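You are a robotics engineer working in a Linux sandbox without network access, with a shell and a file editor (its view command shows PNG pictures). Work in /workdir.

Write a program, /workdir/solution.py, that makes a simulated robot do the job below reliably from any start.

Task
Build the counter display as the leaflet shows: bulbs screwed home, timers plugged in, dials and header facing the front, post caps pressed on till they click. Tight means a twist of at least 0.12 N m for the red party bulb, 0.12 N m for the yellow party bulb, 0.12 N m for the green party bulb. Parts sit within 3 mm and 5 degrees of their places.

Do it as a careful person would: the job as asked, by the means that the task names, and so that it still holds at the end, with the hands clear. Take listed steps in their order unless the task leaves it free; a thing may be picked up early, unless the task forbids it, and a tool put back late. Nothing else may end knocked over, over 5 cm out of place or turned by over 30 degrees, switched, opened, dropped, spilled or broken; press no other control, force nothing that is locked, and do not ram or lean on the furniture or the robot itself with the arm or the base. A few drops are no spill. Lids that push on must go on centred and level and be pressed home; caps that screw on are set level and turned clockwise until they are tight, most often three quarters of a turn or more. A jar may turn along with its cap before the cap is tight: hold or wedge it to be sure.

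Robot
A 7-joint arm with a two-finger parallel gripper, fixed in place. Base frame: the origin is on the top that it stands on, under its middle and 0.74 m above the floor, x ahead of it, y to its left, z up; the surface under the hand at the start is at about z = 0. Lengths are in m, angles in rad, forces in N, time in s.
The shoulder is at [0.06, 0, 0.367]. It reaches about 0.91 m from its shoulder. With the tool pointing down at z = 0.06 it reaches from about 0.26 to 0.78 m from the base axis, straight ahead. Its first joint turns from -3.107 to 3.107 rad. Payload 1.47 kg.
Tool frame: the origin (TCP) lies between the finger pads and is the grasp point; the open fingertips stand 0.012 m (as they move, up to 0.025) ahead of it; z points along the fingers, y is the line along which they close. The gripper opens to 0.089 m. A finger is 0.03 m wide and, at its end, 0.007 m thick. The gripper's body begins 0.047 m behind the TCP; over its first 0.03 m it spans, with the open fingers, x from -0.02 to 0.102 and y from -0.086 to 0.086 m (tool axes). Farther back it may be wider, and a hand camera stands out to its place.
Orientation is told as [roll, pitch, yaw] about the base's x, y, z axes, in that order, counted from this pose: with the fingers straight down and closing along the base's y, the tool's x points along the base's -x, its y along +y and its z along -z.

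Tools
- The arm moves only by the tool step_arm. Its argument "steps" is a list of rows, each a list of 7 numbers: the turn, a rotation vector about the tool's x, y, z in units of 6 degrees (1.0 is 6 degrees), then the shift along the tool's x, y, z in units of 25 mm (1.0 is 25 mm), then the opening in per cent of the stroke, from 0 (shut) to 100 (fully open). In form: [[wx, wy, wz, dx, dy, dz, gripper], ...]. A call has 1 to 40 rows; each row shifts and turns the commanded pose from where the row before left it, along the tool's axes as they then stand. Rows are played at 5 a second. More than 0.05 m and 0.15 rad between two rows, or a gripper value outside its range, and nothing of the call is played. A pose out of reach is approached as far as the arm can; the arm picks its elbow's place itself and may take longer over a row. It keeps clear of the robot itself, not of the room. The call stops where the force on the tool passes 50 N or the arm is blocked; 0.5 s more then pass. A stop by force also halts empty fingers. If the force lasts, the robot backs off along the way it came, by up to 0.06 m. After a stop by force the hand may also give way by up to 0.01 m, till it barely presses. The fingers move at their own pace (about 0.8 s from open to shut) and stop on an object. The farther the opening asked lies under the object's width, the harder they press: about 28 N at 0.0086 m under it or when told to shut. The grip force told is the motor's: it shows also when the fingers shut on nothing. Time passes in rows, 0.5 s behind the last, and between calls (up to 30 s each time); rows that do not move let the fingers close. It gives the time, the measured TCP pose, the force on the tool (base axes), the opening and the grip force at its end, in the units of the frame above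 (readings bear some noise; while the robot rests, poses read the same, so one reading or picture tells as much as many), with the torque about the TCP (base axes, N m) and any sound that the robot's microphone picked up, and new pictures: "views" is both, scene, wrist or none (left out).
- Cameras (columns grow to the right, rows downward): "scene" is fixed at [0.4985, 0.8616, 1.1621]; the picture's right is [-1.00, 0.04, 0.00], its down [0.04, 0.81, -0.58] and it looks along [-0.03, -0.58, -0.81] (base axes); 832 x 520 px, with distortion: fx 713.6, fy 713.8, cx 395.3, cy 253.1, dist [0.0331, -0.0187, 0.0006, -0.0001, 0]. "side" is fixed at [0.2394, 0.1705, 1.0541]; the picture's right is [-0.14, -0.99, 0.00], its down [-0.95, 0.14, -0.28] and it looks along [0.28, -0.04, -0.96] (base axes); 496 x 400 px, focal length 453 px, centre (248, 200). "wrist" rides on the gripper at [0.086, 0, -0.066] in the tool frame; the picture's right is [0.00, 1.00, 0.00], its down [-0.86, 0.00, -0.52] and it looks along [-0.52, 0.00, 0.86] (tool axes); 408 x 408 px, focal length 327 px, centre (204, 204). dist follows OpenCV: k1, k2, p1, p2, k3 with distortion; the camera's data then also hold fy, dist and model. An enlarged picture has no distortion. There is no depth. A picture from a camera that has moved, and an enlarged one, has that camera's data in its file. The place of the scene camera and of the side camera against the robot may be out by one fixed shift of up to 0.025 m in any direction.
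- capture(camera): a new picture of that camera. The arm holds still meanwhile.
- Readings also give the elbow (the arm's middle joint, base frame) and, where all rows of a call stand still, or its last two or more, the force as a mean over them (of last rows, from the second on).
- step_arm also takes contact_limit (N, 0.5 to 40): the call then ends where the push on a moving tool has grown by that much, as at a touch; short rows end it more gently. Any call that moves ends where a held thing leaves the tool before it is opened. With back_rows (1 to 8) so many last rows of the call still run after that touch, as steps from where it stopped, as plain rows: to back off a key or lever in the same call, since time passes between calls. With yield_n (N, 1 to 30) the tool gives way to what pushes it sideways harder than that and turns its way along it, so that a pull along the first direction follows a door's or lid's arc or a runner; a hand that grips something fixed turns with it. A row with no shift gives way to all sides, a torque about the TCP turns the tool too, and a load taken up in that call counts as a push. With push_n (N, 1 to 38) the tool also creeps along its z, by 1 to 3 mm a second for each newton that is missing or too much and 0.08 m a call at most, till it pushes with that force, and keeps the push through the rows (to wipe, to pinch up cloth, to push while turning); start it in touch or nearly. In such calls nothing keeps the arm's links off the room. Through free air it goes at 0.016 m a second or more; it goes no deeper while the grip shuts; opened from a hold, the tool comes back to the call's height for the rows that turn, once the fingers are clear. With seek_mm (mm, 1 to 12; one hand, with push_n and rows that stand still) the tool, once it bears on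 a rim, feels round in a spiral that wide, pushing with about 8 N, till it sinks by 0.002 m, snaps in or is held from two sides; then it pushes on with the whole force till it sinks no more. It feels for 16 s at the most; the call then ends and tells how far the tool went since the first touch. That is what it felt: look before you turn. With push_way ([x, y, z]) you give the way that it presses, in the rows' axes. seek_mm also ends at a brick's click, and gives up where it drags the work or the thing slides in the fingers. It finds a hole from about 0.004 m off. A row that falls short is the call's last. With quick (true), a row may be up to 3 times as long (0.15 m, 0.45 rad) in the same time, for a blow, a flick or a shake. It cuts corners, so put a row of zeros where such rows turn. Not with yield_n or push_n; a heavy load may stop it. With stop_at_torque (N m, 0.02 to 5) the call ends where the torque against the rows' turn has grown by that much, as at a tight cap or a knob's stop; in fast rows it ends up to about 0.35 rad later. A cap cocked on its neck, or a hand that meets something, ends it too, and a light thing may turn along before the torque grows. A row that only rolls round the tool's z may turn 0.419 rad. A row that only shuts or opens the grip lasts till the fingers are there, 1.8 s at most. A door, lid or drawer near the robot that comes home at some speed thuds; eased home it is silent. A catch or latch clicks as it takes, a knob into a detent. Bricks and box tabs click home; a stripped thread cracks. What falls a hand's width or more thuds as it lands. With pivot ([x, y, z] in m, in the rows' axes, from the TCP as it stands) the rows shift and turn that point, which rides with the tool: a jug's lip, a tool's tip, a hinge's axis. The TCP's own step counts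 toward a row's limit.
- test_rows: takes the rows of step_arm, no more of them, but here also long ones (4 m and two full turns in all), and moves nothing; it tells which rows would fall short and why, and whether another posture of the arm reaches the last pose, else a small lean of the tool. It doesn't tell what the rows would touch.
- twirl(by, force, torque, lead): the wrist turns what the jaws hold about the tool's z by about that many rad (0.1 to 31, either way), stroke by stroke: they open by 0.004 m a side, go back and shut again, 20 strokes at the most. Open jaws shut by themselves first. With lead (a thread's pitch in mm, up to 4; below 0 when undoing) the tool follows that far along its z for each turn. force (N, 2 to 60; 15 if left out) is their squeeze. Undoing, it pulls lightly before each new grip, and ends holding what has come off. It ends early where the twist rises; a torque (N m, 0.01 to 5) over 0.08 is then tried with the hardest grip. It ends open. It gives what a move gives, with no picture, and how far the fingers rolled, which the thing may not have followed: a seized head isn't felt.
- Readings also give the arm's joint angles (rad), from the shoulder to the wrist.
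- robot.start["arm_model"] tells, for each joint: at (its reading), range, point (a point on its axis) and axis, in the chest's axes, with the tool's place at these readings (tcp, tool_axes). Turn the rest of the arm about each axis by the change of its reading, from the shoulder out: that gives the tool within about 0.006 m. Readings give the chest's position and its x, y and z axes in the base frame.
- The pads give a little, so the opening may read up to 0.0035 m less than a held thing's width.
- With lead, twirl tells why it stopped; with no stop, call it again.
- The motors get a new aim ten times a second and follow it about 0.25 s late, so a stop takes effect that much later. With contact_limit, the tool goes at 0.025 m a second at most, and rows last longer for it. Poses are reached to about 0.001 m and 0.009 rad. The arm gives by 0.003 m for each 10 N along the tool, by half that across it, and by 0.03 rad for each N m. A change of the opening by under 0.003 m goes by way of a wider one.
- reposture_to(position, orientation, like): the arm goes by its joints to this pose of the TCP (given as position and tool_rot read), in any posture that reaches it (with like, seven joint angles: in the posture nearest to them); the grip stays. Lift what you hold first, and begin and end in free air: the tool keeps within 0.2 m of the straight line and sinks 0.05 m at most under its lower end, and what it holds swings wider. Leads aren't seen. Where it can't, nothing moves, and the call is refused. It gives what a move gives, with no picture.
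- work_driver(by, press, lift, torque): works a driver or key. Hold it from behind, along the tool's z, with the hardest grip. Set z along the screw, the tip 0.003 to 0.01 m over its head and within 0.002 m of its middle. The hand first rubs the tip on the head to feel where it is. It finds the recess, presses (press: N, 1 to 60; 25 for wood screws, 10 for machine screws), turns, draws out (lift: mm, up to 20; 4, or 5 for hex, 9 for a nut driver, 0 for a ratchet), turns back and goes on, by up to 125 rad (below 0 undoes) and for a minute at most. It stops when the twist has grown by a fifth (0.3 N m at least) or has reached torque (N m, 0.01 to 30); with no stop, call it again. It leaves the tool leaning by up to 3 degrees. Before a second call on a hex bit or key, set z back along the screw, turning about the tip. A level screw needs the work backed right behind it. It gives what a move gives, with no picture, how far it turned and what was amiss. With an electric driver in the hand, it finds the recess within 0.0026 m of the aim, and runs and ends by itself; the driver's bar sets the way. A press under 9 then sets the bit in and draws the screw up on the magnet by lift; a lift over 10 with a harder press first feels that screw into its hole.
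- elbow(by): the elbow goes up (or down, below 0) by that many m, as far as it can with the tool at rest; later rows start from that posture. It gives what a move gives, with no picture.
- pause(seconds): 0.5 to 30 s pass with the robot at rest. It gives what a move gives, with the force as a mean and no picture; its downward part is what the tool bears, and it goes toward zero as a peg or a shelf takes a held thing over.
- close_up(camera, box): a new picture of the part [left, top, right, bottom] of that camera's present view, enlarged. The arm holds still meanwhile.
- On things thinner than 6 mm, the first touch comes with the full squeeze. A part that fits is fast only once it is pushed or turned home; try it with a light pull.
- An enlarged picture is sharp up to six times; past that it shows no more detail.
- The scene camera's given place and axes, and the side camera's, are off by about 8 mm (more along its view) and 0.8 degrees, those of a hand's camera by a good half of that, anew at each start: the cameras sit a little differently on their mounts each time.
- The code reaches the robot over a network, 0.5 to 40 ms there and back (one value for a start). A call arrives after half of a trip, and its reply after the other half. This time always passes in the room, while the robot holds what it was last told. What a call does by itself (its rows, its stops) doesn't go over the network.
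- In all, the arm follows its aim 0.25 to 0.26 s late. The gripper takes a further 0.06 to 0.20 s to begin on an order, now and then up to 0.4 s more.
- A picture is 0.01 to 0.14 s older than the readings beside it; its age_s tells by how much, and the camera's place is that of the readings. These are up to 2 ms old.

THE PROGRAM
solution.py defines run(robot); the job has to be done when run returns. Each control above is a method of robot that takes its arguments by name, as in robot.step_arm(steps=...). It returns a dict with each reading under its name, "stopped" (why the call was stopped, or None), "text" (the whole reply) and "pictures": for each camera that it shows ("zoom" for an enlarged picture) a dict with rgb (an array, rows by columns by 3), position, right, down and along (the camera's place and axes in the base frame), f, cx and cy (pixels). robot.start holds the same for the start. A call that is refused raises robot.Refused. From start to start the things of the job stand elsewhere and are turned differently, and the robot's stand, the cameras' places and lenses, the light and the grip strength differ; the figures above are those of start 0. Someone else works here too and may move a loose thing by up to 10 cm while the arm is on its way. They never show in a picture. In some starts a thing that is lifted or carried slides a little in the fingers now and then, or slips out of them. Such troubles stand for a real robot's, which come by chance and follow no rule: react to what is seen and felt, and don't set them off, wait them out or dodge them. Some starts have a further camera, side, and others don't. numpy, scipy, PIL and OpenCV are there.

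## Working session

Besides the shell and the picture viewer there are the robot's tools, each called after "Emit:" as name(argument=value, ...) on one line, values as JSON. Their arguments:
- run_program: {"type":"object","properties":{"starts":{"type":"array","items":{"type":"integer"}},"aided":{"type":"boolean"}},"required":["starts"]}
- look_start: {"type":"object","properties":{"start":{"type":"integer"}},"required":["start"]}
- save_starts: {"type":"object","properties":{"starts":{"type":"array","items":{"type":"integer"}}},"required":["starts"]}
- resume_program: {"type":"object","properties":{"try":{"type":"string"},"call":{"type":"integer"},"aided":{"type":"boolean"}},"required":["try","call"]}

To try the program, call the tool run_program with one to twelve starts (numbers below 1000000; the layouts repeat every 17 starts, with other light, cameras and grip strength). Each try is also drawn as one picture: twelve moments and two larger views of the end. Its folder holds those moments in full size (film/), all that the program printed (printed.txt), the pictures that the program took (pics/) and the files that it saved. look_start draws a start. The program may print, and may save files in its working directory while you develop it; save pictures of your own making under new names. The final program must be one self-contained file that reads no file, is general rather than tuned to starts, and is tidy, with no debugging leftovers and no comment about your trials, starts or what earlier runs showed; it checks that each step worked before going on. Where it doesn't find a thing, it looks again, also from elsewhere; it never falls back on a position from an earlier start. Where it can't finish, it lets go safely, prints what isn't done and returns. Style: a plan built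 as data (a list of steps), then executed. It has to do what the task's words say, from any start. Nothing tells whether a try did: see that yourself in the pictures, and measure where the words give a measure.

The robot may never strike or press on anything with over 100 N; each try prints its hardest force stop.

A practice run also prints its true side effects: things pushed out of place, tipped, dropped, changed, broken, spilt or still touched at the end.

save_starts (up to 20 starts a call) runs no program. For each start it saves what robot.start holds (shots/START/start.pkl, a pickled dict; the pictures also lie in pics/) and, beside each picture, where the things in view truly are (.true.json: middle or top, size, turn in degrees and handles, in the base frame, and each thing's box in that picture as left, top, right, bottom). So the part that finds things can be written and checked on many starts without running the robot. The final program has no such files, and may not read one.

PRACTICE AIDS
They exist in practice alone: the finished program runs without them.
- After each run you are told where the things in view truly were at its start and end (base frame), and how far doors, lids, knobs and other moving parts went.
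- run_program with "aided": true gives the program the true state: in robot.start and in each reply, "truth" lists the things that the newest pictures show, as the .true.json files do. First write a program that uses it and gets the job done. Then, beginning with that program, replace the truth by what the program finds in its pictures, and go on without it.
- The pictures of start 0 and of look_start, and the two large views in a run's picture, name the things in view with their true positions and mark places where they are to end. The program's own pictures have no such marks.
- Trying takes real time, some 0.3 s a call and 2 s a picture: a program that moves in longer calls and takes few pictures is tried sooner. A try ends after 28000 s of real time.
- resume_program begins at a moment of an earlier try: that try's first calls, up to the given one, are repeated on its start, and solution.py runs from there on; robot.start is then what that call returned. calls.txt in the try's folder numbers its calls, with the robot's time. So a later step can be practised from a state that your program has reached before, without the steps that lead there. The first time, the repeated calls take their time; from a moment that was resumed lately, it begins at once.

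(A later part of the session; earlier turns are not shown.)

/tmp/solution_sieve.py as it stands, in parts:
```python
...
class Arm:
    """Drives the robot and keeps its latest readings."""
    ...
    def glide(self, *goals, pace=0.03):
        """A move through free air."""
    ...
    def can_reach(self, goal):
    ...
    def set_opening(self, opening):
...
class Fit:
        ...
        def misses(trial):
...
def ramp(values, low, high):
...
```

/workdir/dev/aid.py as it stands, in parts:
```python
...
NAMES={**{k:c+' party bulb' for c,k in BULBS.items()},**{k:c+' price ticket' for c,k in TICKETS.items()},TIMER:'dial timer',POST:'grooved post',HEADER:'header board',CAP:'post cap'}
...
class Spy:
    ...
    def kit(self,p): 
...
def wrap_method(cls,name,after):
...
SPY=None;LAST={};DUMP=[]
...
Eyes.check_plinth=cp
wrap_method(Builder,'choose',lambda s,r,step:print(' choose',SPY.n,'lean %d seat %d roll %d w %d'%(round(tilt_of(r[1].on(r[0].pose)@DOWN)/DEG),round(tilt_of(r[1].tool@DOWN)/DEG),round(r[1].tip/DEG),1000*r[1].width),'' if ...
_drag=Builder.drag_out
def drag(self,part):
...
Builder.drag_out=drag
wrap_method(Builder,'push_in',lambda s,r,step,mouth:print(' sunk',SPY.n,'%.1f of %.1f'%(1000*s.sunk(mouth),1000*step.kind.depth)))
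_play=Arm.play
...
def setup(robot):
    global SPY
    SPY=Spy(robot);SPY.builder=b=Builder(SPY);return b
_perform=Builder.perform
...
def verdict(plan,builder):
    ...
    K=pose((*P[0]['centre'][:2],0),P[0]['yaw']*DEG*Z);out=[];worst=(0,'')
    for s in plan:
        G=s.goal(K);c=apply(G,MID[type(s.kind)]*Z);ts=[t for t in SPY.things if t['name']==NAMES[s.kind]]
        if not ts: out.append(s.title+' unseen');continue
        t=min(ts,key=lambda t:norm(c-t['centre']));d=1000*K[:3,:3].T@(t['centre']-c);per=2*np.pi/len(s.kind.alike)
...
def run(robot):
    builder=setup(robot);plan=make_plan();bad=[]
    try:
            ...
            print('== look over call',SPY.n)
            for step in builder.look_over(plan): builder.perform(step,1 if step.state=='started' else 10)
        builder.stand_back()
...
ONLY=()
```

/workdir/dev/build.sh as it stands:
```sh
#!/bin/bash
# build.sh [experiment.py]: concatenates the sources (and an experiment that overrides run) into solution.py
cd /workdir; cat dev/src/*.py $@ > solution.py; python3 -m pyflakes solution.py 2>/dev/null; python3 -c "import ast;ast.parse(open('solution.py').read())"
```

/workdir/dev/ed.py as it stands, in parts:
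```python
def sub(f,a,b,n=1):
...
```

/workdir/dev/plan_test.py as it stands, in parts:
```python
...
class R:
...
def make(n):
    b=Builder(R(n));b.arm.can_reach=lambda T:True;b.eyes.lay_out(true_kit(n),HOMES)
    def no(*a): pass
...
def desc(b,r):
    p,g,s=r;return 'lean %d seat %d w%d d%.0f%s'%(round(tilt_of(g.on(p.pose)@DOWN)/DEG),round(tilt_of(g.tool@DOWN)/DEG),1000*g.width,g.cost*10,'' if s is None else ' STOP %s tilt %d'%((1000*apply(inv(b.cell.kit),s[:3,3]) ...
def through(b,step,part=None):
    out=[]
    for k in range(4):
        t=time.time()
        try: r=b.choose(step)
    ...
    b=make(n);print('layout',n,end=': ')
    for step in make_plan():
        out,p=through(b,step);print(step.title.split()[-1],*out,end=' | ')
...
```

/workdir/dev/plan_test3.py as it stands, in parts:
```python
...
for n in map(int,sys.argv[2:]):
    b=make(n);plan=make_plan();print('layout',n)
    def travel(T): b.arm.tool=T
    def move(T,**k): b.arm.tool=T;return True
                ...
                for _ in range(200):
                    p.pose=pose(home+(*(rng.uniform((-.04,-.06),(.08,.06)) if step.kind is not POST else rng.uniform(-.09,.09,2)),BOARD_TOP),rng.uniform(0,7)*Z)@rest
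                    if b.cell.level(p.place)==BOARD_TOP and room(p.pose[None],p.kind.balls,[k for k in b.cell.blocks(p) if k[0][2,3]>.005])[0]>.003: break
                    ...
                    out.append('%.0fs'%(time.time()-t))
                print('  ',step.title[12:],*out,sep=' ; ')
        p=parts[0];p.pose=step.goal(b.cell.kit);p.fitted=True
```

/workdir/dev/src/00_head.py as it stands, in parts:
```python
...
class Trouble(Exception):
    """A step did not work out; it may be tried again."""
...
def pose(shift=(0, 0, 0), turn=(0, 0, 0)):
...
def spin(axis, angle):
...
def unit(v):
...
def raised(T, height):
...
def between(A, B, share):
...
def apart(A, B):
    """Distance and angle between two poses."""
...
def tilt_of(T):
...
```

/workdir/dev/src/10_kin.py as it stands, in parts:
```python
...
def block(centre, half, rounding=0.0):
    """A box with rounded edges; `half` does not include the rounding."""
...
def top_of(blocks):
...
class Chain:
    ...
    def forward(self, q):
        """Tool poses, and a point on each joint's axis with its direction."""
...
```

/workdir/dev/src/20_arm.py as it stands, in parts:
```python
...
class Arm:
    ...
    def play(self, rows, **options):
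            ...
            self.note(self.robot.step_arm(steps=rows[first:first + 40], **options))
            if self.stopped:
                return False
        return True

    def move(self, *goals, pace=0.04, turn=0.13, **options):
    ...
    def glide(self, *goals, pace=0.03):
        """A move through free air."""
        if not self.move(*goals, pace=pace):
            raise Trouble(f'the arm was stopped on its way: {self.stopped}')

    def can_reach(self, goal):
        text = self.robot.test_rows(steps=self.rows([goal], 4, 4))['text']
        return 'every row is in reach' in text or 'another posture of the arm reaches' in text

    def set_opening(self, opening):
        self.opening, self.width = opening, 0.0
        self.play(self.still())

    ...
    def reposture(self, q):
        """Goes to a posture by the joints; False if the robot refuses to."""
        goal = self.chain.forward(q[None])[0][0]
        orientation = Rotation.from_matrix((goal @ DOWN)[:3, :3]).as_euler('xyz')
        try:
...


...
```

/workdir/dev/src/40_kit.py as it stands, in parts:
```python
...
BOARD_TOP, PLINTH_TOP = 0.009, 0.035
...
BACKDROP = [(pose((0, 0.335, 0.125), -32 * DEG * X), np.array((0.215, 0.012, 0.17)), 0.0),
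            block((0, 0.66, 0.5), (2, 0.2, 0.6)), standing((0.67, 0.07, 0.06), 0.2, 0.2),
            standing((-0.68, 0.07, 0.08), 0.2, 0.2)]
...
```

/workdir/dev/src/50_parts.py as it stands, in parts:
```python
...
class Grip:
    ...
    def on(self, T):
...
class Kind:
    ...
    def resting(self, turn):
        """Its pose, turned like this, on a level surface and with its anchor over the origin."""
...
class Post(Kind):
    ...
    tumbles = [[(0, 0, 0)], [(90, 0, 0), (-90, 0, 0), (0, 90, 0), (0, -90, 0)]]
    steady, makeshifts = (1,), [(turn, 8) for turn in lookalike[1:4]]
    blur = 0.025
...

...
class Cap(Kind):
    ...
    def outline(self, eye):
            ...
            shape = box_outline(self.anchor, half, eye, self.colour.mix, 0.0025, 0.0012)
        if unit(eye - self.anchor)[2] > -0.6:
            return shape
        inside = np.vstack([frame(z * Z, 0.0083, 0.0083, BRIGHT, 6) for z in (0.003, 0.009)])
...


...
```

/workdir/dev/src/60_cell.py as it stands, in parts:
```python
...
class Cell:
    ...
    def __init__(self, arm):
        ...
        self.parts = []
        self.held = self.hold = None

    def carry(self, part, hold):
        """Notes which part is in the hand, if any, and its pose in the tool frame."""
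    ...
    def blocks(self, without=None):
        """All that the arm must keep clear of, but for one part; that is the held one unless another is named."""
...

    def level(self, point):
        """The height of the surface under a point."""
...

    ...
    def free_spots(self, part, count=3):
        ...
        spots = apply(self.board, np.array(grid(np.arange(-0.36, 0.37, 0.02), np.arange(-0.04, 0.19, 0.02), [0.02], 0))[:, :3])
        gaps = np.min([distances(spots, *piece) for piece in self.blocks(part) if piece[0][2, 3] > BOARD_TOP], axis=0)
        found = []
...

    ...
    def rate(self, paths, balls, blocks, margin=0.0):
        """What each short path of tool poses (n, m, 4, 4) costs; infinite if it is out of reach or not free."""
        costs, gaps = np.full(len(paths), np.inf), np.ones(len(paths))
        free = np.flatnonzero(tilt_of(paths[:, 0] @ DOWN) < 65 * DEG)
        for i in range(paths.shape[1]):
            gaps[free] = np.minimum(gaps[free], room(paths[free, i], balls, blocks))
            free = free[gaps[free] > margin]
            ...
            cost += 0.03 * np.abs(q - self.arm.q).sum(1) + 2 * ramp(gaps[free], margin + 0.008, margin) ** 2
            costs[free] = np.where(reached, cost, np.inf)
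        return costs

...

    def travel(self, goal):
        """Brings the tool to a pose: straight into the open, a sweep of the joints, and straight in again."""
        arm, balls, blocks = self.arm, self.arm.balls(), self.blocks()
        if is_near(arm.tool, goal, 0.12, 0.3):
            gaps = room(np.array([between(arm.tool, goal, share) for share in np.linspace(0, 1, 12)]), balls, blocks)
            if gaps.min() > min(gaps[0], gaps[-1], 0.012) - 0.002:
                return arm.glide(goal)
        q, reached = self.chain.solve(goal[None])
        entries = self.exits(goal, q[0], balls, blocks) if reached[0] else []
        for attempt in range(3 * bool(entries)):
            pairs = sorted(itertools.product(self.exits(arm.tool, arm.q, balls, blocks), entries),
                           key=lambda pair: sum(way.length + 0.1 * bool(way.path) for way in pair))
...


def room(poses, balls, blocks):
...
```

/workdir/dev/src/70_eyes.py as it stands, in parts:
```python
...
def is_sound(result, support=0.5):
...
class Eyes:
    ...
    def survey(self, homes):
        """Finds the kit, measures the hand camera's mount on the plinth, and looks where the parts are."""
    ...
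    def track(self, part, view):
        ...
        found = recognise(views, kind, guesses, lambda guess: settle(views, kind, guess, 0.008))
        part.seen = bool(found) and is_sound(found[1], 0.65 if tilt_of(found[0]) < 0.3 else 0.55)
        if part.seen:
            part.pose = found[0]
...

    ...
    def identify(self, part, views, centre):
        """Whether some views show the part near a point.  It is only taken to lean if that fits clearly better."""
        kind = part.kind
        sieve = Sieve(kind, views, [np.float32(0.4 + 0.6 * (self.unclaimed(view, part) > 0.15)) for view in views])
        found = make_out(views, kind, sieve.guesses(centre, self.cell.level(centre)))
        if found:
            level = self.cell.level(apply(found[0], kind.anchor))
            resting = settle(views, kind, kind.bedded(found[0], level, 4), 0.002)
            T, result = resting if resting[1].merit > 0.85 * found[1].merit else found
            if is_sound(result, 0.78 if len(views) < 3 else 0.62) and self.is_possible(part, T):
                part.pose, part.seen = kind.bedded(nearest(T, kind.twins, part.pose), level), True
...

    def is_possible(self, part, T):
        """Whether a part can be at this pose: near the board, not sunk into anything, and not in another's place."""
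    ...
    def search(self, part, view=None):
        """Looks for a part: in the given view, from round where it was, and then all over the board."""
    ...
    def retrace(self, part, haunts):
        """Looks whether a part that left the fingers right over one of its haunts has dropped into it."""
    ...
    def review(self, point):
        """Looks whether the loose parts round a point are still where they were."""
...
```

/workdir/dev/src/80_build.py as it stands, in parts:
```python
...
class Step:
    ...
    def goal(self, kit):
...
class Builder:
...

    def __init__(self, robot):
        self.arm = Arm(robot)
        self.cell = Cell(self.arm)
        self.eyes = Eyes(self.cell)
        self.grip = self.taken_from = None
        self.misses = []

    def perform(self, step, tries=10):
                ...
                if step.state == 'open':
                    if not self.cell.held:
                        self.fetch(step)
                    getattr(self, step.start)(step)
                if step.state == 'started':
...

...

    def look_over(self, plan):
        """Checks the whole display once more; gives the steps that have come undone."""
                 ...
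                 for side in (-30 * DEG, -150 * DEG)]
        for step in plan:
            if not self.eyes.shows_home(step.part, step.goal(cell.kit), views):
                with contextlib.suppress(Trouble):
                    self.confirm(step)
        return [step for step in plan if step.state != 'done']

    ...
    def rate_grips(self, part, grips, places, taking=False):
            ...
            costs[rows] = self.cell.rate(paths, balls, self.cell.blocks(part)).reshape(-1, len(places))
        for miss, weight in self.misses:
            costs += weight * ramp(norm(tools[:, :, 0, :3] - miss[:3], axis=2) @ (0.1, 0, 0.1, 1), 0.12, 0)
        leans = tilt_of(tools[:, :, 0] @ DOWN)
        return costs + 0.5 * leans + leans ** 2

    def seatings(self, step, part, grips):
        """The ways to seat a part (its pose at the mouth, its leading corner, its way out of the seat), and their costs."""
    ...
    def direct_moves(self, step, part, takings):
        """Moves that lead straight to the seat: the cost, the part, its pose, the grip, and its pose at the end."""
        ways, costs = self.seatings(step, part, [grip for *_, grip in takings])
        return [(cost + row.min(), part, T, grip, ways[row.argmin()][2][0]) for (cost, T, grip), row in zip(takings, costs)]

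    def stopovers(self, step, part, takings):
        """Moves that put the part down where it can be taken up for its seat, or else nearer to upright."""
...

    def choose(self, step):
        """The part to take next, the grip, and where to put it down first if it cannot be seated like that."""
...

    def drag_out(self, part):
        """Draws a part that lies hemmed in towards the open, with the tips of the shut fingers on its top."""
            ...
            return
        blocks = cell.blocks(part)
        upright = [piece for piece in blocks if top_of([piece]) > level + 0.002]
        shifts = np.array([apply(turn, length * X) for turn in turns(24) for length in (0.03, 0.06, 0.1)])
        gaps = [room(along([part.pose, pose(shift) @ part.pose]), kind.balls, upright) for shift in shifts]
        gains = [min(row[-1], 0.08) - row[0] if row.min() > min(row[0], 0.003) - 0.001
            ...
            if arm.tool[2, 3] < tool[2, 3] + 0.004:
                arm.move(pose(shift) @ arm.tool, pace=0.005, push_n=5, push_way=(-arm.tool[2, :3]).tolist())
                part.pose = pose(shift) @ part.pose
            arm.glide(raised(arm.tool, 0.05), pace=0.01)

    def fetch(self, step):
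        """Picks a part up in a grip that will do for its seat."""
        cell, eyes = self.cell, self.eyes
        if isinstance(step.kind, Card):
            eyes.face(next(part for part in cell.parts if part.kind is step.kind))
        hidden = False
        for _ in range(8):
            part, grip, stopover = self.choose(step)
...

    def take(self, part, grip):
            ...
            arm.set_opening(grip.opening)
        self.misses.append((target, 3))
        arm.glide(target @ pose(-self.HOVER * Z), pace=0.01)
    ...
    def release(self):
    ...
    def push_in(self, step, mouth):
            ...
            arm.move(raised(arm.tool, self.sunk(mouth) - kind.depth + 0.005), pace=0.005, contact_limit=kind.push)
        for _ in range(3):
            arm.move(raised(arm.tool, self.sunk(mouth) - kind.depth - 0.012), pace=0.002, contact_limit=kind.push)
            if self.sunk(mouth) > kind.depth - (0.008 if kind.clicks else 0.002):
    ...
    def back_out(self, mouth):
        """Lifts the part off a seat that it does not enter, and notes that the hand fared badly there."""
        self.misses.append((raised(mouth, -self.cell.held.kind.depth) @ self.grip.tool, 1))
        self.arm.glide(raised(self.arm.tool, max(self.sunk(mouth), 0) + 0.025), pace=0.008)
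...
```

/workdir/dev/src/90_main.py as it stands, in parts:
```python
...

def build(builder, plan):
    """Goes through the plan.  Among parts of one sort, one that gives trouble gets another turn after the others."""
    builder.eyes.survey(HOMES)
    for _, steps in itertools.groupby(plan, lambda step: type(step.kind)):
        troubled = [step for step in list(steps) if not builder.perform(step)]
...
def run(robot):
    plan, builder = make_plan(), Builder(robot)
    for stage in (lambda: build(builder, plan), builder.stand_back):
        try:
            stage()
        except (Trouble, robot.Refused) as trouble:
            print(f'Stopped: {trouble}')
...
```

```bash
cd /workdir/dev && cat > /tmp/e.py <<'EOF'
from ed import *
# wall
sub('4',"block((0, 0.66, 0.5), (2, 0.2, 0.6))","block((0, 0.63, 0.5), (2, 0.2, 0.6))")
# back off when stopped
sub('2','''        """A move through free air."""
        if not self.move(*goals, pace=pace):
            raise Trouble(f'the arm was stopped on its way: {self.stopped}')
''','''        """A move through free air."""
        start = self.tool
        if not self.move(*goals, pace=pace):
            self.recoil(start)

    def recoil(self, start):
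        """Gives up a move that was stopped, and goes a little way back towards its start."""
        reason = self.stopped
        self.move(between(self.tool, start, 0.03 / max(apart(self.tool, start)[0], 0.03)), pace=0.01, contact_limit=15)
        raise Trouble(f'the arm was stopped on its way: {reason}')
''')
sub('2','''        goal = self.chain.forward(q[None])[0][0]
''','''        start, goal = self.tool, self.chain.forward(q[None])[0][0]
''')
sub('2','''        if self.stopped:
            raise Trouble(f'the arm was stopped on its way: {self.stopped}')
        return True
''','''        if self.stopped:
            self.recoil(start)
        return True
''')
# misses live in the cell
sub('6',"        self.held = self.hold = None\n","        self.held = self.hold = None\n        self.misses = []\n")
sub('6','''        """What each short path of tool poses (n, m, 4, 4) costs; infinite if it is out of reach or not free."""
''','''        """What each short path of tool poses (n, m, 4, 4) costs; infinite if it is out of reach or not free.

        It costs more near poses in which the hand has fared badly.
        """
''')
sub('6','''            costs[free] = np.where(reached, cost, np.inf)
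''','''            for miss, weight in self.misses:
                cost += weight * ramp((norm(paths[free, :, :3] - miss[:3], axis=2) @ (0.1, 0, 0.1, 1)).min(1), 0.12, 0)
            costs[free] = np.where(reached, cost, np.inf)
''')
sub('6','''    def travel(self, goal):
        """Brings the tool to a pose: straight into the open, a sweep of the joints, and straight in again."""
''','''    def travel(self, goal):
        """Brings the tool to a pose, and notes it if that fails."""
        try:
            self.steer(goal)
        except Trouble as trouble:
            self.misses += [(goal, 3)] * (not isinstance(trouble, Lost))
            raise

    def steer(self, goal):
        """The way to a pose leads straight into the open, on by a sweep of the joints, and straight in again."""
''')
sub('8',"        self.misses = []\n","")
sub('8','''        for miss, weight in self.misses:
            costs += weight * ramp(norm(tools[:, :, 0, :3] - miss[:3], axis=2) @ (0.1, 0, 0.1, 1), 0.12, 0)
''','')
sub('8',"        self.misses.append((target, 3))","        self.cell.misses.append((target, 3))")
sub('8',"        self.misses.append((raised(mouth","        self.cell.misses.append((raised(mouth")
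# props
sub('6','''    def level(self, point):''','''    def props(self, part, level):
        """What rises above a level, but for the part itself."""
        return [piece for piece in self.blocks(part) if top_of([piece]) > level + 0.002]

    def level(self, point):''')
sub('6',"for piece in self.blocks(part) if piece[0][2, 3] > BOARD_TOP], axis=0)","for piece in self.props(part, BOARD_TOP)], axis=0)")
sub('8','''        blocks = cell.blocks(part)
        upright = [piece for piece in blocks if top_of([piece]) > level + 0.002]
''','''        blocks, props = cell.blocks(part), cell.props(part, level)
''')
sub('8',"kind.balls, upright) for shift","kind.balls, props) for shift")
sub('8','''                arm.move(pose(shift) @ arm.tool, pace=0.005, push_n=5, push_way=(-arm.tool[2, :3]).tolist())
                part.pose = pose(shift) @ part.pose
''','''                start = raised(arm.tool, -0.001)
                arm.move(start, pose(shift) @ start, pace=0.004, contact_limit=12)
                part.pose = pose((arm.tool - start)[:3, 3] * (1, 1, 0)) @ part.pose
''')
sub('7','''        """Whether some views show the part near a point.  It is only taken to lean if that fits clearly better."""
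''','''        """Whether some views show the part near a point.

        It is only taken to lean if that fits clearly better and there is something to lean on.
        """
''')
sub('7','''            T, result = resting if resting[1].merit > 0.85 * found[1].merit else found
''','''            propped = room(found[0][None], kind.balls, self.cell.props(part, level))[0] < 0.008
            T, result = resting if resting[1].merit > (0.85 if propped else 0.6) * found[1].merit else found
''')
sub('7','''        part.seen = bool(found) and is_sound(found[1], 0.65 if tilt_of(found[0]) < 0.3 else 0.55)
''','''        part.seen = (bool(found) and is_sound(found[1], 0.65 if tilt_of(found[0]) < 0.3 else 0.55)
                     and self.is_possible(part, found[0]))
''')
sub('5','''        if unit(eye - self.anchor)[2] > -0.6:
''','''        if unit(eye - self.anchor)[2] > -0.6 or norm(eye - self.anchor) > 0.26:
''')
EOF
PYTHONPATH=. python /tmp/e.py && cd .. && cat > dev/exp_look.py <<'EOF'
def run(robot):
    b=setup(robot);b.eyes.survey(HOMES)
    for i in (11,12):
        p=b.cell.parts[i];b.drag_out(p);print('F',b.arm.force);b.eyes.review(p.place)
    p=b.cell.parts[7];g=p.kind.grips[9];step=make_plan()[7]
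    b.fetch(step);b.cell.travel(raised(b.arm.tool,.05));b.arm.glide(pose(b.cell.kit[:3,:3]@(.0,.035,0))@b.arm.tool@spin(X,.4));b.arm.set_opening(.04);b.release();p.seen=False
    b.eyes.retrace(p,[]);b.eyes.search(p);b.drag_out(p);b.eyes.review(p.place);b.drag_out(p);b.eyes.review(p.place)
EOF
bash dev/build.sh dev/aid.py dev/exp_look.py
```

```text
(no output)
```

Emit:
run_program(starts=[92,103], aided=true)

```text
start 92: the program ran to its end; ended at 376 s after 142 calls; force stops 0; side effects: none; picture: runs/036_start92/film.png
truly, at the start (base frame, m): grooved post middle [0.286, 0.145, 0.098], turned -90.0 degrees; grooved post middle [0.386, 0.145, 0.098], turned -90.0 degrees; header board middle [0.346, 0.215, 0.074], turned 0.0 degrees; red price ticket middle [0.371, 0.065, 0.027], turned -90.0 degrees; yellow price ticket middle [0.441, 0.065, 0.027], turned -90.0 degrees; green price ticket middle [0.301, 0.065, 0.027], turned -90.0 degrees; post cap middle [0.211, 0.13, 0.018], turned -90.0 degrees; post cap middle [0.211, 0.06, 0.018], turned -90.0 degrees; red party bulb middle [0.416, -0.425, 0.048], turned -90.0 degrees; yellow party bulb middle [0.254, -0.442, 0.048], turned -141.0 degrees; green party bulb middle [0.326, -0.425, 0.048], turned -90.0 degrees; dial timer middle [0.271, -0.54, 0.04], turned -90.0 degrees; dial timer middle [0.401, -0.54, 0.04], turned -90.0 degrees; display leaflet middle [0.596, -0.18, 0.133], turned -90.0 degrees; display kit board middle [0.326, -0.18, 0.019], turned -90.0 degrees; display plinth middle [0.256, -0.18, 0.04], turned -90.0 degrees
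truly, at the end (base frame, m): grooved post middle [0.286, 0.145, 0.098], turned -90.0 degrees; grooved post middle [0.386, 0.145, 0.098], turned -90.0 degrees; header board middle [0.346, 0.215, 0.074], turned 0.0 degrees; red price ticket middle [0.374, 0.065, 0.027], turned -90.0 degrees; yellow price ticket middle [0.441, 0.065, 0.027], turned -90.0 degrees; post cap middle [0.214, 0.129, 0.018], turned -83.0 degrees; post cap middle [0.211, 0.06, 0.018], turned -90.0 degrees; red party bulb middle [0.416, -0.425, 0.048], turned -90.0 degrees; yellow party bulb middle [0.254, -0.442, 0.048], turned -141.0 degrees; green party bulb middle [0.326, -0.425, 0.048], turned -90.0 degrees; dial timer middle [0.271, -0.54, 0.04], turned -90.0 degrees; dial timer middle [0.401, -0.54, 0.04], turned -90.0 degrees; blue tape gun middle [0.332, -0.716, 0.029], turned 2.0 degrees
-1.  -21.8  -0.3] yaw -6 tilt 22.3/24 cpu 0.2
 spot 116 green price ticket False err [ -1.  -21.8  -0.3] yaw -6 tilt 22.3/24 sup 0.00 n 0
 find 116 green price ticket False err [ -1.  -21.8  -0.3] yaw -6 tilt 22.3/24 cpu 0.2
 drag 116 - 116 [-244.   90.   26.] -> [-244.   90.   26.] err [ -1.  -21.8  -0.3] yaw -6 tilt 22.3/24
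 spot 119 red price ticket True err [-0.2 -0.9  0. ] yaw 0 tilt 9.0/11 sup 1.00 n 48
 spot 119 yellow price ticket True err [-0.2 -0.3  0. ] yaw 0 tilt 2.4/0 sup 1.00 n 48
 spot 119 green price ticket False err [ -1.  -21.8  -0.3] yaw -6 tilt 22.3/24 sup 0.01 n 1
 spot 119 grooved post True err [-0.1  2.1 -0.5] yaw -7 tilt 0.5/0 sup 0.80 n 51
 spot 119 grooved post True err [-0.6 -0.9 -0.6] yaw 0 tilt 0.1/0 sup 0.90 n 97
 spot 119 green price ticket False err [ -1.  -21.8  -0.3] yaw -6 tilt 22.3/24 sup 0.01 n 1
 find 119 green price ticket False err [ -1.  -21.8  -0.3] yaw -6 tilt 22.3/24 cpu 0.2
 spot 121 green price ticket False err [ -1.  -21.8  -0.3] yaw -6 tilt 22.3/24 sup 0.00 n 0
 study 121 - 124 green price ticket False at [-247.  101.   35.] views 1 err [ -1.  -21.8  -0.3] yaw -6 tilt 22.3/24 sup 0.01 n 1 cpu 2
 find 121 green price ticket False err [ -1.  -21.8  -0.3] yaw -6 tilt 22.3/24 cpu 2.0
 spot 127 green price ticket False err [ -1.  -21.8  -0.3] yaw -6 tilt 22.3/24 sup 0.00 n 0
 find 127 green price ticket False err [ -1.  -21.8  -0.3] yaw -6 tilt 22.3/24 cpu 0.2
 spot 129 green price ticket False err [ -1.  -21.8  -0.3] yaw -6 tilt 22.3/24 sup 0.00 n 0
 find 129 green price ticket False err [ -1.  -21.8  -0.3] yaw -6 tilt 22.3/24 cpu 0.2
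 spot 131 green price ticket False err [ -1.  -21.8  -0.3] yaw -6 tilt 22.3/24 sup 0.00 n 0
 find 131 green price ticket False err [ -1.  -21.8  -0.3] yaw -6 tilt 22.3/24 cpu 0.2
 spot 133 green price ticket False err [ -1.  -21.8  -0.3] yaw -6 tilt 22.3/24 sup 0.00 n 0
 find 133 green price ticket False err [ -1.  -21.8  -0.3] yaw -6 tilt 22.3/24 cpu 0.3
 spot 138 green price ticket False err [ -1.  -21.8  -0.3] yaw -6 tilt 22.3/24 sup 0.00 n 0
 find 138 green price ticket False err [ -1.  -21.8  -0.3] yaw -6 tilt 22.3/24 cpu 0.2
 spot 140 green price ticket False err [ -1.  -21.8  -0.3] yaw -6 tilt 22.3/24 sup 0.00 n 0
 find 140 green price ticket False err [ -1.  -21.8  -0.3] yaw -6 tilt 22.3/24 cpu 0.2
 spot 142 green price ticket False err [ -1.  -21.8  -0.3] yaw -6 tilt 22.3/24 sup 0.00 n 0
 find 142 green price ticket False err [ -1.  -21.8  -0.3] yaw -6 tilt 22.3/24 cpu 0.2

start 103: the program ran to its end; ended at 299 s after 96 calls; force stops 0; side effects: none; picture: runs/036_start103/film.png
truly, at the start (base frame, m): grooved post middle [0.694, 0.289, 0.098], turned -135.0 degrees; grooved post middle [0.764, 0.218, 0.098], turned -135.0 degrees; header board middle [0.786, 0.296, 0.074], turned -45.0 degrees; red price ticket middle [0.697, 0.172, 0.027], turned -135.0 degrees; yellow price ticket middle [0.747, 0.123, 0.027], turned -135.0 degrees; green price ticket middle [0.648, 0.222, 0.027], turned -135.0 degrees; post cap middle [0.63, 0.331, 0.018], turned -135.0 degrees; post cap middle [0.583, 0.262, 0.018], turned -3.0 degrees; red party bulb middle [0.378, -0.227, 0.048], turned -43.0 degrees; yellow party bulb middle [0.255, -0.079, 0.048], turned -135.0 degrees; green party bulb middle [0.319, -0.142, 0.048], turned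 -135.0 degrees; dial timer middle [0.199, -0.185, 0.04], turned -135.0 degrees; dial timer middle [0.291, -0.277, 0.04], turned -135.0 degrees; display plinth middle [0.443, 0.081, 0.04], turned -135.0 degrees; display kit board middle [0.492, 0.031, 0.019], turned -135.0 degrees
truly, at the end (base frame, m): grooved post middle [0.694, 0.289, 0.098], turned -135.0 degrees; grooved post middle [0.764, 0.218, 0.098], turned -135.0 degrees; header board middle [0.786, 0.296, 0.074], turned -45.0 degrees; red price ticket middle [0.699, 0.17, 0.027], turned -135.0 degrees; yellow price ticket middle [0.747, 0.123, 0.027], turned -135.0 degrees; green price ticket middle [0.693, 0.176, 0.026], turned -135.0 degrees; post cap middle [0.629, 0.33, 0.018], turned -129.0 degrees; post cap middle [0.579, 0.287, 0.02], turned 39.0 degrees; red party bulb middle [0.378, -0.227, 0.048], turned -43.0 degrees; yellow party bulb middle [0.255, -0.079, 0.048], turned -135.0 degrees; green party bulb middle [0.319, -0.142, 0.048], turned -135.0 degrees; dial timer middle [0.199, -0.185, 0.04], turned -135.0 degrees; dial timer middle [0.291, -0.277, 0.04], turned -135.0 degrees; display plinth middle [0.443, 0.081, 0.04], turned -135.0 degrees; display kit board middle [0.492, 0.031, 0.019], turned -135.0 degrees; shipping label middle [0.819, 0.475, 0.075], turned -135.0 degrees
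t 55 post cap False err [-22.9 -21.9   0. ] yaw -7 tilt 0.0/0 sup 0.00 n 0
 spot 55 post cap False err [-22.9 -21.9   0. ] yaw -7 tilt 0.0/0 sup 0.00 n 0
 study 55 - 60 post cap True at [-314.  -49.   35.] views 2 err [-0.7  1.3 -0. ] yaw 0 tilt 0.0/0 sup 0.59 n 54 cpu 10
 find 55 post cap True err [-0.7  1.3 -0. ] yaw 0 tilt 0.0/0 cpu 10.6
 spot 63 green price ticket True err [ 0.9  1.6 -0. ] yaw 0 tilt 0.4/0 sup 1.00 n 79
 choose 65 lean 0 seat 0 roll 0 w 3 
 spot 69 green price ticket True err [ 1.1  0.8 -0.1] yaw 0 tilt 0.6/0 sup 0.98 n 57
  ~moved 75 step_arm t=237 red price ticket [-245.  114.   27.] -> [-245.  117.   27.] yaw -135.0 -135.0 tilt 11 tcp [-246.   81.  139.]
  ~moved 75 step_arm t=237 green price ticket [-244.   90.  118.] -> [-245.  109.   26.] yaw -135.0 -135.0 tilt 27 tcp [-246.   81.  139.]
 spot 79 green price ticket False err [  1.9 -19.1  -0.4] yaw 0 tilt 22.9/27 sup 0.01 n 1
 find 79 green price ticket False err [  1.9 -19.1  -0.4] yaw 0 tilt 22.9/27 cpu 0.2
 spot 81 green price ticket True err [ 0.8 -9.7 -0.4] yaw 0 tilt 22.9/27 sup 0.78 n 45
 drag 81 - 81 [-244.   99.   26.] -> [-244.   99.   26.] err [ 0.8 -9.7 -0.4] yaw 0 tilt 22.9/27
 spot 83 red price ticket False err [-0.1 -1.2 -0. ] yaw -1 tilt 1.6/11 sup 0.22 n 18
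 spot 83 yellow price ticket True err [-0.2  1.6 -0. ] yaw 0 tilt 1.5/0 sup 1.00 n 79
 spot 83 green price ticket True err [-0.8 -8.8 -0.4] yaw -1 tilt 22.9/27 sup 0.55 n 32
 spot 83 grooved post True err [-0.4  0.1 -0.6] yaw 0 tilt 0.1/0 sup 0.88 n 95
 spot 83 grooved post True err [-1.2  1.2 -0.5] yaw 1 tilt 0.5/0 sup 0.85 n 77
 spot 83 red price ticket False err [-0.1 -1.2 -0. ] yaw -1 tilt 1.6/11 sup 0.22 n 18
 study 83 - 91 red price ticket False at [-247.  125.   35.] views 3 err [-0.1 -1.2 -0. ] yaw -1 tilt 1.6/11 sup 0.15 n 30 cpu 23
 find 83 red price ticket False err [-0.1 -1.2 -0. ] yaw -1 tilt 1.6/11 cpu 22.9
 spot 94 red price ticket True err [0.  8.2 0. ] yaw -1 tilt 14.0/11 sup 1.00 n 58
 drag 94 - 94 [-246.  100.   26.] -> [-246.  100.   26.] err [-0.8 -8.8 -0.4] yaw -1 tilt 22.9/27
 spot 96 red price ticket True err [-0.4 10.1  0.5] yaw -1 tilt 17.7/11 sup 1.00 n 58
 spot 96 yellow price ticket True err [ 0.1  2.2 -0. ] yaw 0 tilt 1.4/0 sup 0.99 n 79
 spot 96 green price ticket True err [-0.6 -8.2 -0.5] yaw -1 tilt 22.9/27 sup 0.57 n 33
 spot 96 grooved post True err [-1.1  1.3 -0.6] yaw -1 tilt 0.7/0 sup 0.72 n 79
 spot 96 grooved post True err [-0.8  1.7 -0.5] yaw 0 tilt 0.5/0 sup 0.90 n 81
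```

```bash
cd /workdir; for s in 92 103; do echo "#### $s"; grep -v "^ *$" runs/036_start$s/printed.txt | cut -c1-170 | awk '/drag/{f=1} f' | grep -v "^ find\|spot.*False" | head -32; done
```

```text
#### 92
 drag 18 - 24 [-312.  -46.   18.] -> [-319.  -50.   18.] err [-10.1  -8.9   0. ] yaw -6 tilt 0.0/0
F [ 0.  -0.2 -0.2]
 spot 31 green price ticket True err [-0.2 -0.9  0. ] yaw 0 tilt 1.2/0 sup 1.00 n 80
 spot 31 grooved post True err [-0.7 -0.8 -0.5] yaw 0 tilt 0.3/0 sup 0.90 n 61
 spot 31 post cap True err [-0.6 -0.9  0.1] yaw 2 tilt 0.0/0 sup 1.00 n 44
 spot 31 post cap True err [-0.  -1.4  0.1] yaw 0 tilt 0.0/0 sup 1.00 n 32
 drag 31 - 31 [-240.  -46.   18.] -> [-240.  -46.   18.] err [-0.  -1.4  0.1] yaw 0 tilt 0.0/0
F [0.5 0.3 0.5]
 spot 34 green price ticket True err [-0.3 -1.4  0.1] yaw 0 tilt 0.7/0 sup 0.98 n 47
 spot 34 post cap True err [-0.4 -1.4  0.1] yaw 2 tilt 0.0/0 sup 0.73 n 32
 study 34 - 41 post cap True at [-305.  -32.   35.] views 2 err [-0.9 -0.8  0. ] yaw 0 tilt 0.0/0 sup 0.97 n 89 cpu 9
 spot 45 green price ticket True err [-0.9 -1.6  0.1] yaw 0 tilt 1.5/0 sup 0.95 n 75
 choose 47 lean 12 seat 12 roll 0 w 3 
 spot 50 green price ticket True err [-1.  -0.3  0.1] yaw -1 tilt 1.7/0 sup 0.91 n 42
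  ~moved 56 step_arm t=142 red price ticket [-245.  116.   27.] -> [-245.  119.   27.] yaw -90.0 -90.0 tilt 11 tcp [-242.   81.  139.]
  ~moved 56 step_arm t=142 green price ticket [-243.   90.  118.] -> [-243.  112.   26.] yaw -95.0 -90.0 tilt 24 tcp [-242.   81.  139.]
 study 61 - 64 green price ticket False at [-249.  101.   35.] views 1 err [ -1.  -21.8  -0.3] yaw -6 tilt 22.3/24 sup 0.00 n 0 cpu 1
 drag 80 - 80 [-244.   90.   26.] -> [-244.   90.   26.] err [ -1.  -21.8  -0.3] yaw -6 tilt 22.3/24
 spot 83 yellow price ticket True err [-0.3 -0.5  0. ] yaw 0 tilt 1.1/0 sup 1.00 n 79
 spot 83 grooved post True err [-3.7 -1.6 -0.5] yaw 1 tilt 0.1/0 sup 0.93 n 39
 spot 83 grooved post True err [-0.5 -0.8 -0.5] yaw -1 tilt 0.1/0 sup 0.97 n 74
 study 83 - 92 red price ticket False at [-247.  124.   35.] views 3 err [-0.6 -2.8  0.1] yaw -1 tilt 1.8/11 sup 0.62 n 148 cpu 22
 spot 95 red price ticket True err [-0.2  4.4  0.1] yaw 0 tilt 7.4/11 sup 0.79 n 46
 study 95 - 97 green price ticket False at [-238.  102.   35.] views 1 err [ -1.  -21.8  -0.3] yaw -6 tilt 22.3/24 sup 0.17 n 15 cpu 2
 drag 116 - 116 [-244.   90.   26.] -> [-244.   90.   26.] err [ -1.  -21.8  -0.3] yaw -6 tilt 22.3/24
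 spot 119 red price ticket True err [-0.2 -0.9  0. ] yaw 0 tilt 9.0/11 sup 1.00 n 48
 spot 119 yellow price ticket True err [-0.2 -0.3  0. ] yaw 0 tilt 2.4/0 sup 1.00 n 48
 spot 119 grooved post True err [-0.1  2.1 -0.5] yaw -7 tilt 0.5/0 sup 0.80 n 51
 spot 119 grooved post True err [-0.6 -0.9 -0.6] yaw 0 tilt 0.1/0 sup 0.90 n 97
 study 121 - 124 green price ticket False at [-247.  101.   35.] views 1 err [ -1.  -21.8  -0.3] yaw -6 tilt 22.3/24 sup 0.01 n 1 cpu 2
#### 103
 drag 27 - 32 [-228.  -29.   18.] -> [-244.  -85.   18.] err [ -1.1 -34.8  -2. ] yaw -42 tilt 0.0/90
F [-0.3  0.9 -0.7]
 spot 35 post cap True err [0.1 0.7 0. ] yaw -1 tilt 0.0/0 sup 0.89 n 39
 study 35 - 45 post cap True at [-244.  -55.   35.] views 4 err [0.5 1.6 0.5] yaw 45 tilt 90.0/90 sup 0.72 n 136 cpu 35
  ~moved 50 step_arm t=186 post cap [-311.  -46.   18.] -> [-314.  -48.   23.] yaw -135.0 -137.0 tilt 20 tcp [-332.  -67.   53.]
  ~moved 51 step_arm t=187 post cap [-314.  -48.   23.] -> [-309.  -45.   18.] yaw -137.0 -129.0 tilt 0 tcp [-332.  -67.  100.]
 drag 45 - 51 [-311.  -45.   18.] -> [-331.  -67.   18.] err [-22.9 -21.9   0. ] yaw -7 tilt 0.0/0
F [0.  0.4 0.4]
 spot 55 grooved post True err [-0.5 -0.7 -0.5] yaw -2 tilt 0.5/0 sup 0.89 n 54
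 spot 55 post cap True err [-0.9  1.2  0.5] yaw -21 tilt 90.0/90 sup 0.68 n 30
 study 55 - 60 post cap True at [-314.  -49.   35.] views 2 err [-0.7  1.3 -0. ] yaw 0 tilt 0.0/0 sup 0.59 n 54 cpu 10
 spot 63 green price ticket True err [ 0.9  1.6 -0. ] yaw 0 tilt 0.4/0 sup 1.00 n 79
 choose 65 lean 0 seat 0 roll 0 w 3 
 spot 69 green price ticket True err [ 1.1  0.8 -0.1] yaw 0 tilt 0.6/0 sup 0.98 n 57
  ~moved 75 step_arm t=237 red price ticket [-245.  114.   27.] -> [-245.  117.   27.] yaw -135.0 -135.0 tilt 11 tcp [-246.   81.  139.]
  ~moved 75 step_arm t=237 green price ticket [-244.   90.  118.] -> [-245.  109.   26.] yaw -135.0 -135.0 tilt 27 tcp [-246.   81.  139.]
 spot 81 green price ticket True err [ 0.8 -9.7 -0.4] yaw 0 tilt 22.9/27 sup 0.78 n 45
 drag 81 - 81 [-244.   99.   26.] -> [-244.   99.   26.] err [ 0.8 -9.7 -0.4] yaw 0 tilt 22.9/27
 spot 83 yellow price ticket True err [-0.2  1.6 -0. ] yaw 0 tilt 1.5/0 sup 1.00 n 79
 spot 83 green price ticket True err [-0.8 -8.8 -0.4] yaw -1 tilt 22.9/27 sup 0.55 n 32
 spot 83 grooved post True err [-0.4  0.1 -0.6] yaw 0 tilt 0.1/0 sup 0.88 n 95
 spot 83 grooved post True err [-1.2  1.2 -0.5] yaw 1 tilt 0.5/0 sup 0.85 n 77
 study 83 - 91 red price ticket False at [-247.  125.   35.] views 3 err [-0.1 -1.2 -0. ] yaw -1 tilt 1.6/11 sup 0.15 n 30 cpu 23
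 spot 94 red price ticket True err [0.  8.2 0. ] yaw -1 tilt 14.0/11 sup 1.00 n 58
 drag 94 - 94 [-246.  100.   26.] -> [-246.  100.   26.] err [-0.8 -8.8 -0.4] yaw -1 tilt 22.9/27
 spot 96 red price ticket True err [-0.4 10.1  0.5] yaw -1 tilt 17.7/11 sup 1.00 n 58
 spot 96 yellow price ticket True err [ 0.1  2.2 -0. ] yaw 0 tilt 1.4/0 sup 0.99 n 79
 spot 96 green price ticket True err [-0.6 -8.2 -0.5] yaw -1 tilt 22.9/27 sup 0.57 n 33
 spot 96 grooved post True err [-1.1  1.3 -0.6] yaw -1 tilt 0.7/0 sup 0.72 n 79
 spot 96 grooved post True err [-0.8  1.7 -0.5] yaw 0 tilt 0.5/0 sup 0.90 n 81
```

```bash
cd /workdir/dev && cat ed.py && cat > /tmp/e.py <<'EOF'
from ed import *
import re
s=open('src/80_build.py').read()
a=s.index("    def choose(self, step):");b=s.index("    def fetch(self, step):")
s=s[:a]+'''    def clearings(self, _, part, takings):
        """Moves that put a loose neighbour elsewhere, if there are then more ways to take the part."""
        cell, parts, moves = self.cell, self.cell.parts, []
        for other in parts:
            if other.seen and not other.fitted and 0 < norm((other.place - part.place)[:2]) < 0.15:
                cell.parts = [each for each in parts if each is not other]
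                gain, cell.parts = len(self.takings(part)) - len(takings), parts
                steps = [step for step in self.plan if step.kind is other.kind and step.state != 'done']
                if gain > 0 and steps:
                    moves += [(cost - 3 * np.log(gain), *move)
                              for cost, *move in self.stopovers(steps[0], other, self.takings(other))
                              if apart(move[-1], other.pose)[0] > 0.05]
        return moves

    def choose(self, step):
        """The part to take next, the grip, and where to put it down if it is not to go straight to the step's seat."""
        parts = [part for part in self.cell.parts if part.kind is step.kind and not part.fitted]
        parts = [step.part] if step.part in parts else parts
        for part in parts:
            if not part.seen:
                self.eyes.search(part)
        takings = {part: self.takings(part) for part in parts if part.seen}
        for plan_moves in (self.direct_moves, self.stopovers, self.clearings):
            moves = [move for part, ways in takings.items() for move in plan_moves(step, part, ways)]
            for cost, part, T, grip, end in sorted(moves, key=lambda move: move[0])[:40]:
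                if np.isfinite(cost) and self.arm.can_reach(grip.on(T)) and self.arm.can_reach(end @ grip.tool):
                    part.pose = T
                    return part, grip, None if plan_moves == self.direct_moves else end
        step.part = None
        for part in takings:
            self.eyes.review(part.place)
        raise Trouble('there is no way to take hold of it' if takings else 'it is nowhere to be seen')

'''+s[b:]
open('src/80_build.py','w').write(s)
sub('8','''    def __init__(self, robot):
        self.arm = Arm(robot)
''','''    def __init__(self, robot, plan):
        self.plan = plan
        self.arm = Arm(robot)
''')
sub('8','''                    if not self.cell.held:
                        self.fetch(step)
''','''                    if not (self.cell.held and self.cell.held.kind is step.kind):
                        self.fetch(step)
''')
sub('8','''        cell, eyes = self.cell, self.eyes
        if isinstance(step.kind, Card):
''','''        cell, eyes = self.cell, self.eyes
        if cell.held:
            self.set_down(self.taken_from)
        if isinstance(step.kind, Card):
''')
sub('8','''        ways, costs = self.seatings(step, part, [grip for *_, grip in takings])
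''','''        if not takings:
            return []
        ways, costs = self.seatings(step, part, [grip for *_, grip in takings])
''')
sub('8','def look_over(self, plan):','def look_over(self):')
sub('8','''        for step in plan:
            if not self.eyes.shows_home''','''        for step in self.plan:
            if not self.eyes.shows_home''')
sub('8',"return [step for step in plan if step.state != 'done']","return [step for step in self.plan if step.state != 'done']")
sub('5',"steady, makeshifts = (1,), [(turn, 8) for turn in lookalike[1:4]]","steady, makeshifts = (0, 1), [(turn, 8) for turn in lookalike[1:4]]")
sub('9','def build(builder, plan):','def build(builder):')
sub('9','itertools.groupby(plan, lambda','itertools.groupby(builder.plan, lambda')
sub('9','builder.look_over(plan)','builder.look_over()')
sub('9','''    plan, builder = make_plan(), Builder(robot)
    for stage in (lambda: build(builder, plan), builder.stand_back):
        try:
            stage()
''','''    builder = Builder(robot, make_plan())
    for stage in (build, Builder.stand_back):
        try:
            stage(builder)
''')
sub('9',"for step in plan if step.state != 'done']","for step in builder.plan if step.state != 'done']")
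s=open('aid.py').read()
a=s.index('_drag=Builder.drag_out');b=s.index("wrap_method(Builder,'push_in'")
s=s[:a]+s[b:]
s=s.replace("b=Builder(SPY)","b=Builder(SPY,make_plan())").replace("builder=setup(robot);plan=make_plan()","builder=setup(robot);plan=builder.plan").replace("builder.look_over(plan)","builder.look_over()")
s=s.replace("print(' choose',SPY.n,","print(' choose',SPY.n,'' if r[0].kind is step.kind else 'CLEAR '+NAMES[r[0].kind],")
s=s.replace("    for s in plan:\n        G=s.goal(K)","    for s in plan:\n        if ONLY and not any(w in s.title for w in ONLY): continue\n        G=s.goal(K)")
open('aid.py','w').write(s)
for f in ('plan_test.py','plan_test2.py','plan_test3.py'):
    s=open(f).read().replace("Builder(R(n))","Builder(R(n),make_plan())").replace("plan=make_plan()","plan=b.plan").replace("for step in make_plan():","for step in b.plan:")
    s=s.replace("' STOP %s tilt %d'%(","' STOP %s %s tilt %d'%(type(p.kind).__name__,").replace("for k in range(4):\n        t=time","for k in range(6):\n        t=time")
    open(f,'w').write(s)
s=open('plan_test3.py').read()
s=s.replace("for _ in range(3):\n                    step.part=p","keep=[q.pose for q in b.cell.parts]\n                for _ in range(1):\n                    step.part=p").replace("                print('  ',step.title[12:]","                for q,T in zip(b.cell.parts,keep): q.pose=T\n                print('  ',step.title[12:]")
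s=s.replace("rng.uniform((-.04,-.06),(.08,.06))","rng.uniform((-.1,-.06),(-.02,.06))").replace("rng.uniform(-.09,.09,2)","rng.uniform(-.05,.05,2)").replace("p.fitted=True","p.fitted=True;step.state='done'")
open('plan_test3.py','w').write(s)
EOF
PYTHONPATH=. python /tmp/e.py && cd .. && bash dev/build.sh && cd dev && export OMP_NUM_THREADS=1 && (timeout 560 python plan_test3.py 1 0 7 > /tmp/p1.txt 2>&1 & timeout 560 python plan_test3.py 2 2 3 > /tmp/p2.txt 2>&1; wait; cat /tmp/p1.txt /tmp/p2.txt | sed 's/ ([0-9]*s)//g; s/ d[0-9][0-9]*//g' | cut -c1-300)
```

```text
def sub(f,a,b,n=1):
    f={'0':'00_head','1':'10_kin','2':'20_arm','3':'30_vision','4':'40_kit','5':'50_parts','6':'60_cell','7':'70_eyes','8':'80_build','9':'90_main'}.get(f,f)
    f='/workdir/dev/aid.py' if f=='aid' else '/workdir/dev/src/%s.py'%f
    s=open(f).read(); assert a in s,(f,a); open(f,'w').write(s.replace(a,b,n))
def cut(f,a,b,new):
    """replace from a up to (not including) b"""
    f={'0':'00_head','1':'10_kin','2':'20_arm','3':'30_vision','4':'40_kit','5':'50_parts','6':'60_cell','7':'70_eyes','8':'80_build','9':'90_main'}.get(f,f)
    f='/workdir/dev/aid.py' if f=='aid' else '/workdir/dev/src/%s.py'%f
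    s=open(f).read(); i=s.index(a); j=s.index(b,i) if b else len(s); open(f,'w').write(s[:i]+new+s[j:])
layout 0
   ; red ticket ; [-248.   80.] ; lean 0 seat 90 w50 STOP Ticket [ 37. 165.] tilt 89 ; lean 60 seat 30 w50
   ; red ticket ; [-228.   79.] ; lean 0 seat 90 w50 STOP Ticket [ 37. 165.] tilt 89 ; lean 60 seat 30 w50
   ; yellow ticket ; [-187.  168.] ; lean 60 seat 30 w50
   ; yellow ticket ; [-204.  142.] ; lean 0 seat 90 w36 STOP Ticket [ 37. 165.] tilt 89 ; lean 60 seat 30 w50
   ; green ticket ; [-228.    2.] ; lean 0 seat 90 w50 STOP Ticket [ 37. 165.] tilt 89 ; lean 60 seat 30 w50
   ; green ticket ; [-235.   12.] ; lean 20 seat 90 w36 STOP Ticket [ 37. 165.] tilt 89 ; lean 60 seat 30 w50
   ;  left post ; [-279.   23.] ; lean 25 seat 65 w16
   ;  left post ; [-364.   52.] ; lean 55 seat 35 w16
   ;  right post ; [-312.  179.] ; lean 25 seat 115 w16 STOP Post [-43.  97.] tilt 89 ; lean 30 seat 60 w16
   ;  right post ; [-286.  107.] ; lean 0 seat 90 w16 STOP Post [-43.  97.] tilt 89 ; lean 30 seat 60 w16
layout 7
   ; red ticket ; [-296.   80.] ; lean 20 seat 90 w36 STOP Ticket [124. 169.] tilt 89 ; lean 53 seat 37 w50 STOP Ticket [-245.  115.] tilt 0 ; lean 12 seat 12 w3
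   ; red ticket ; [-285.   70.] ; lean 0 seat 90 w50 STOP Ticket [124. 169.] tilt 89 ; lean 53 seat 37 w50 STOP Ticket [-245.  115.] tilt 0 ; lean 17 seat 17 w50
   ; yellow ticket ; [-282.  161.] ; lean 53 seat 37 w50 STOP Ticket [-245.  115.] tilt 0 ; lean 12 seat 12 w3
   ; yellow ticket ; [-241.  150.] ; lean 15 seat 75 w50 STOP Ticket [156. 151.] tilt 89 ; lean 53 seat 37 w50 STOP Ticket [-245.  115.] tilt 0 ; lean 0 seat 0 w3
   ; green ticket ; [-218.   -3.] ; lean 20 seat 90 w36 STOP Ticket [156. 151.] tilt 89 ; lean 53 seat 37 w50
   ; green ticket ; [-238.   -0.] ; FAIL ; 3s
   ;  left post ; [-361.   72.] ; FAIL ; 4s
   ;  left post ; [-306.   56.] ; lean 0 seat 90 w16 STOP Post [217. 116.] tilt 89 ; lean 30 seat 60 w16
   ;  right post ; [-368.  130.] ; FAIL ; 4s
   ;  right post ; [-291.  156.] ; lean 0 seat 90 w16 STOP Post [217. 116.] tilt 89 ; lean 30 seat 60 w16
layout 2
   ; red ticket ; [-301.   66.] ; lean 0 seat 0 w16 STOP Post [-60. 160.] tilt 0 ; lean 0 seat 90 w50 STOP Ticket [ 24. 151.] tilt 89 ; lean 60 seat 30 w50 STOP Ticket [-245.  115.] tilt 0 ; lean 12 seat 12 w3
   ; red ticket ; [-262.   83.] ; lean 0 seat 90 w36 STOP Ticket [-76. 151.] tilt 89 ; lean 53 seat 37 w50 STOP Ticket [-245.  115.] tilt 0 ; lean 12 seat 12 w3
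   ; yellow ticket ; [-245.  151.] ; lean 30 seat 120 w50 STOP Ticket [-76. 151.] tilt 89 ; lean 53 seat 37 w50 STOP Ticket [-245.  115.] tilt 0 ; lean 12 seat 12 w3
   ; yellow ticket ; [-234.  146.] ; lean 0 seat 90 w50 STOP Ticket [-76. 151.] tilt 89 ; lean 53 seat 37 w50 STOP Ticket [-245.  115.] tilt 0 ; lean 12 seat 12 w3
   ; green ticket ; [-254.    5.] ; lean 53 seat 37 w50 STOP Ticket [-245.  115.] tilt 0 ; lean 17 seat 17 w50
   ; green ticket ; [-252.    0.] ; lean 0 seat 90 w36 STOP Ticket [-76. 151.] tilt 89 ; lean 53 seat 37 w50 STOP Ticket [-245.  115.] tilt 0 ; lean 17 seat 17 w50
   ;  left post ; [-281.   76.] ; lean 30 seat 60 w16
   ;  left post ; [-279.   77.] ; lean 0 seat 90 w16 STOP Post [-137.  116.] tilt 89 ; lean 30 seat 60 w16
   ;  right post ; [-366.   80.] ; FAIL ; 4s
   ;  right post ; [-364.  149.] ; FAIL ; 5s
layout 3
   ; red ticket ; [-291.   74.] ; lean 0 seat 0 w16 STOP Post [ 40. 160.] tilt 0 ; lean 20 seat 90 w36 STOP Ticket [-44. 169.] tilt 89 ; lean 45 seat 45 w50
   ; red ticket ; [-294.   73.] ; lean 12 seat 12 w16 STOP Post [-60. 160.] tilt 0 ; lean 0 seat 90 w50 STOP Ticket [ 24. 151.] tilt 89 ; lean 60 seat 30 w50
   ; yellow ticket ; [-213.  142.] ; lean 60 seat 30 w50
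   ; yellow ticket ; [-190.  145.] ; lean 0 seat 90 w50 STOP Ticket [-76. 151.] tilt 89 ; lean 53 seat 37 w50
   ; green ticket ; [-259.    9.] ; lean 0 seat 90 w50 STOP Ticket [-76. 151.] tilt 89 ; lean 0 seat 90 w50 STOP Ticket [-76. 151.] tilt 89 ; lean 0 seat 90 w50 STOP Ticket [-76. 151.] tilt 89 ; lean 0 seat 90 w50 STOP Ticket [-76. 151.] tilt 89 ; lean 0 seat 90 w50 STOP Ticket [-76. 151.] tilt 89 ;
   ; green ticket ; [-217.    4.] ; lean 15 seat 75 w50 STOP Ticket [-69. 144.] tilt 89 ; lean 0 seat 90 w50 STOP Ticket [-76. 151.] tilt 89 ; lean 0 seat 90 w50 STOP Ticket [-76. 151.] tilt 89 ; lean 0 seat 90 w50 STOP Ticket [-76. 151.] tilt 89 ; lean 0 seat 90 w50 STOP Ticket [-76. 151.] tilt 89 
   ;  left post ; [-356.   -8.] ; lean 45 seat 45 w16
   ;  left post ; [-316.   67.] ; lean 0 seat 90 w16 STOP Post [117. 204.] tilt 89 ; lean 30 seat 60 w16
   ;  right post ; [-366.   81.] ; FAIL ; 5s
   ;  right post ; [-280.   82.] ; lean 25 seat 65 w16
```

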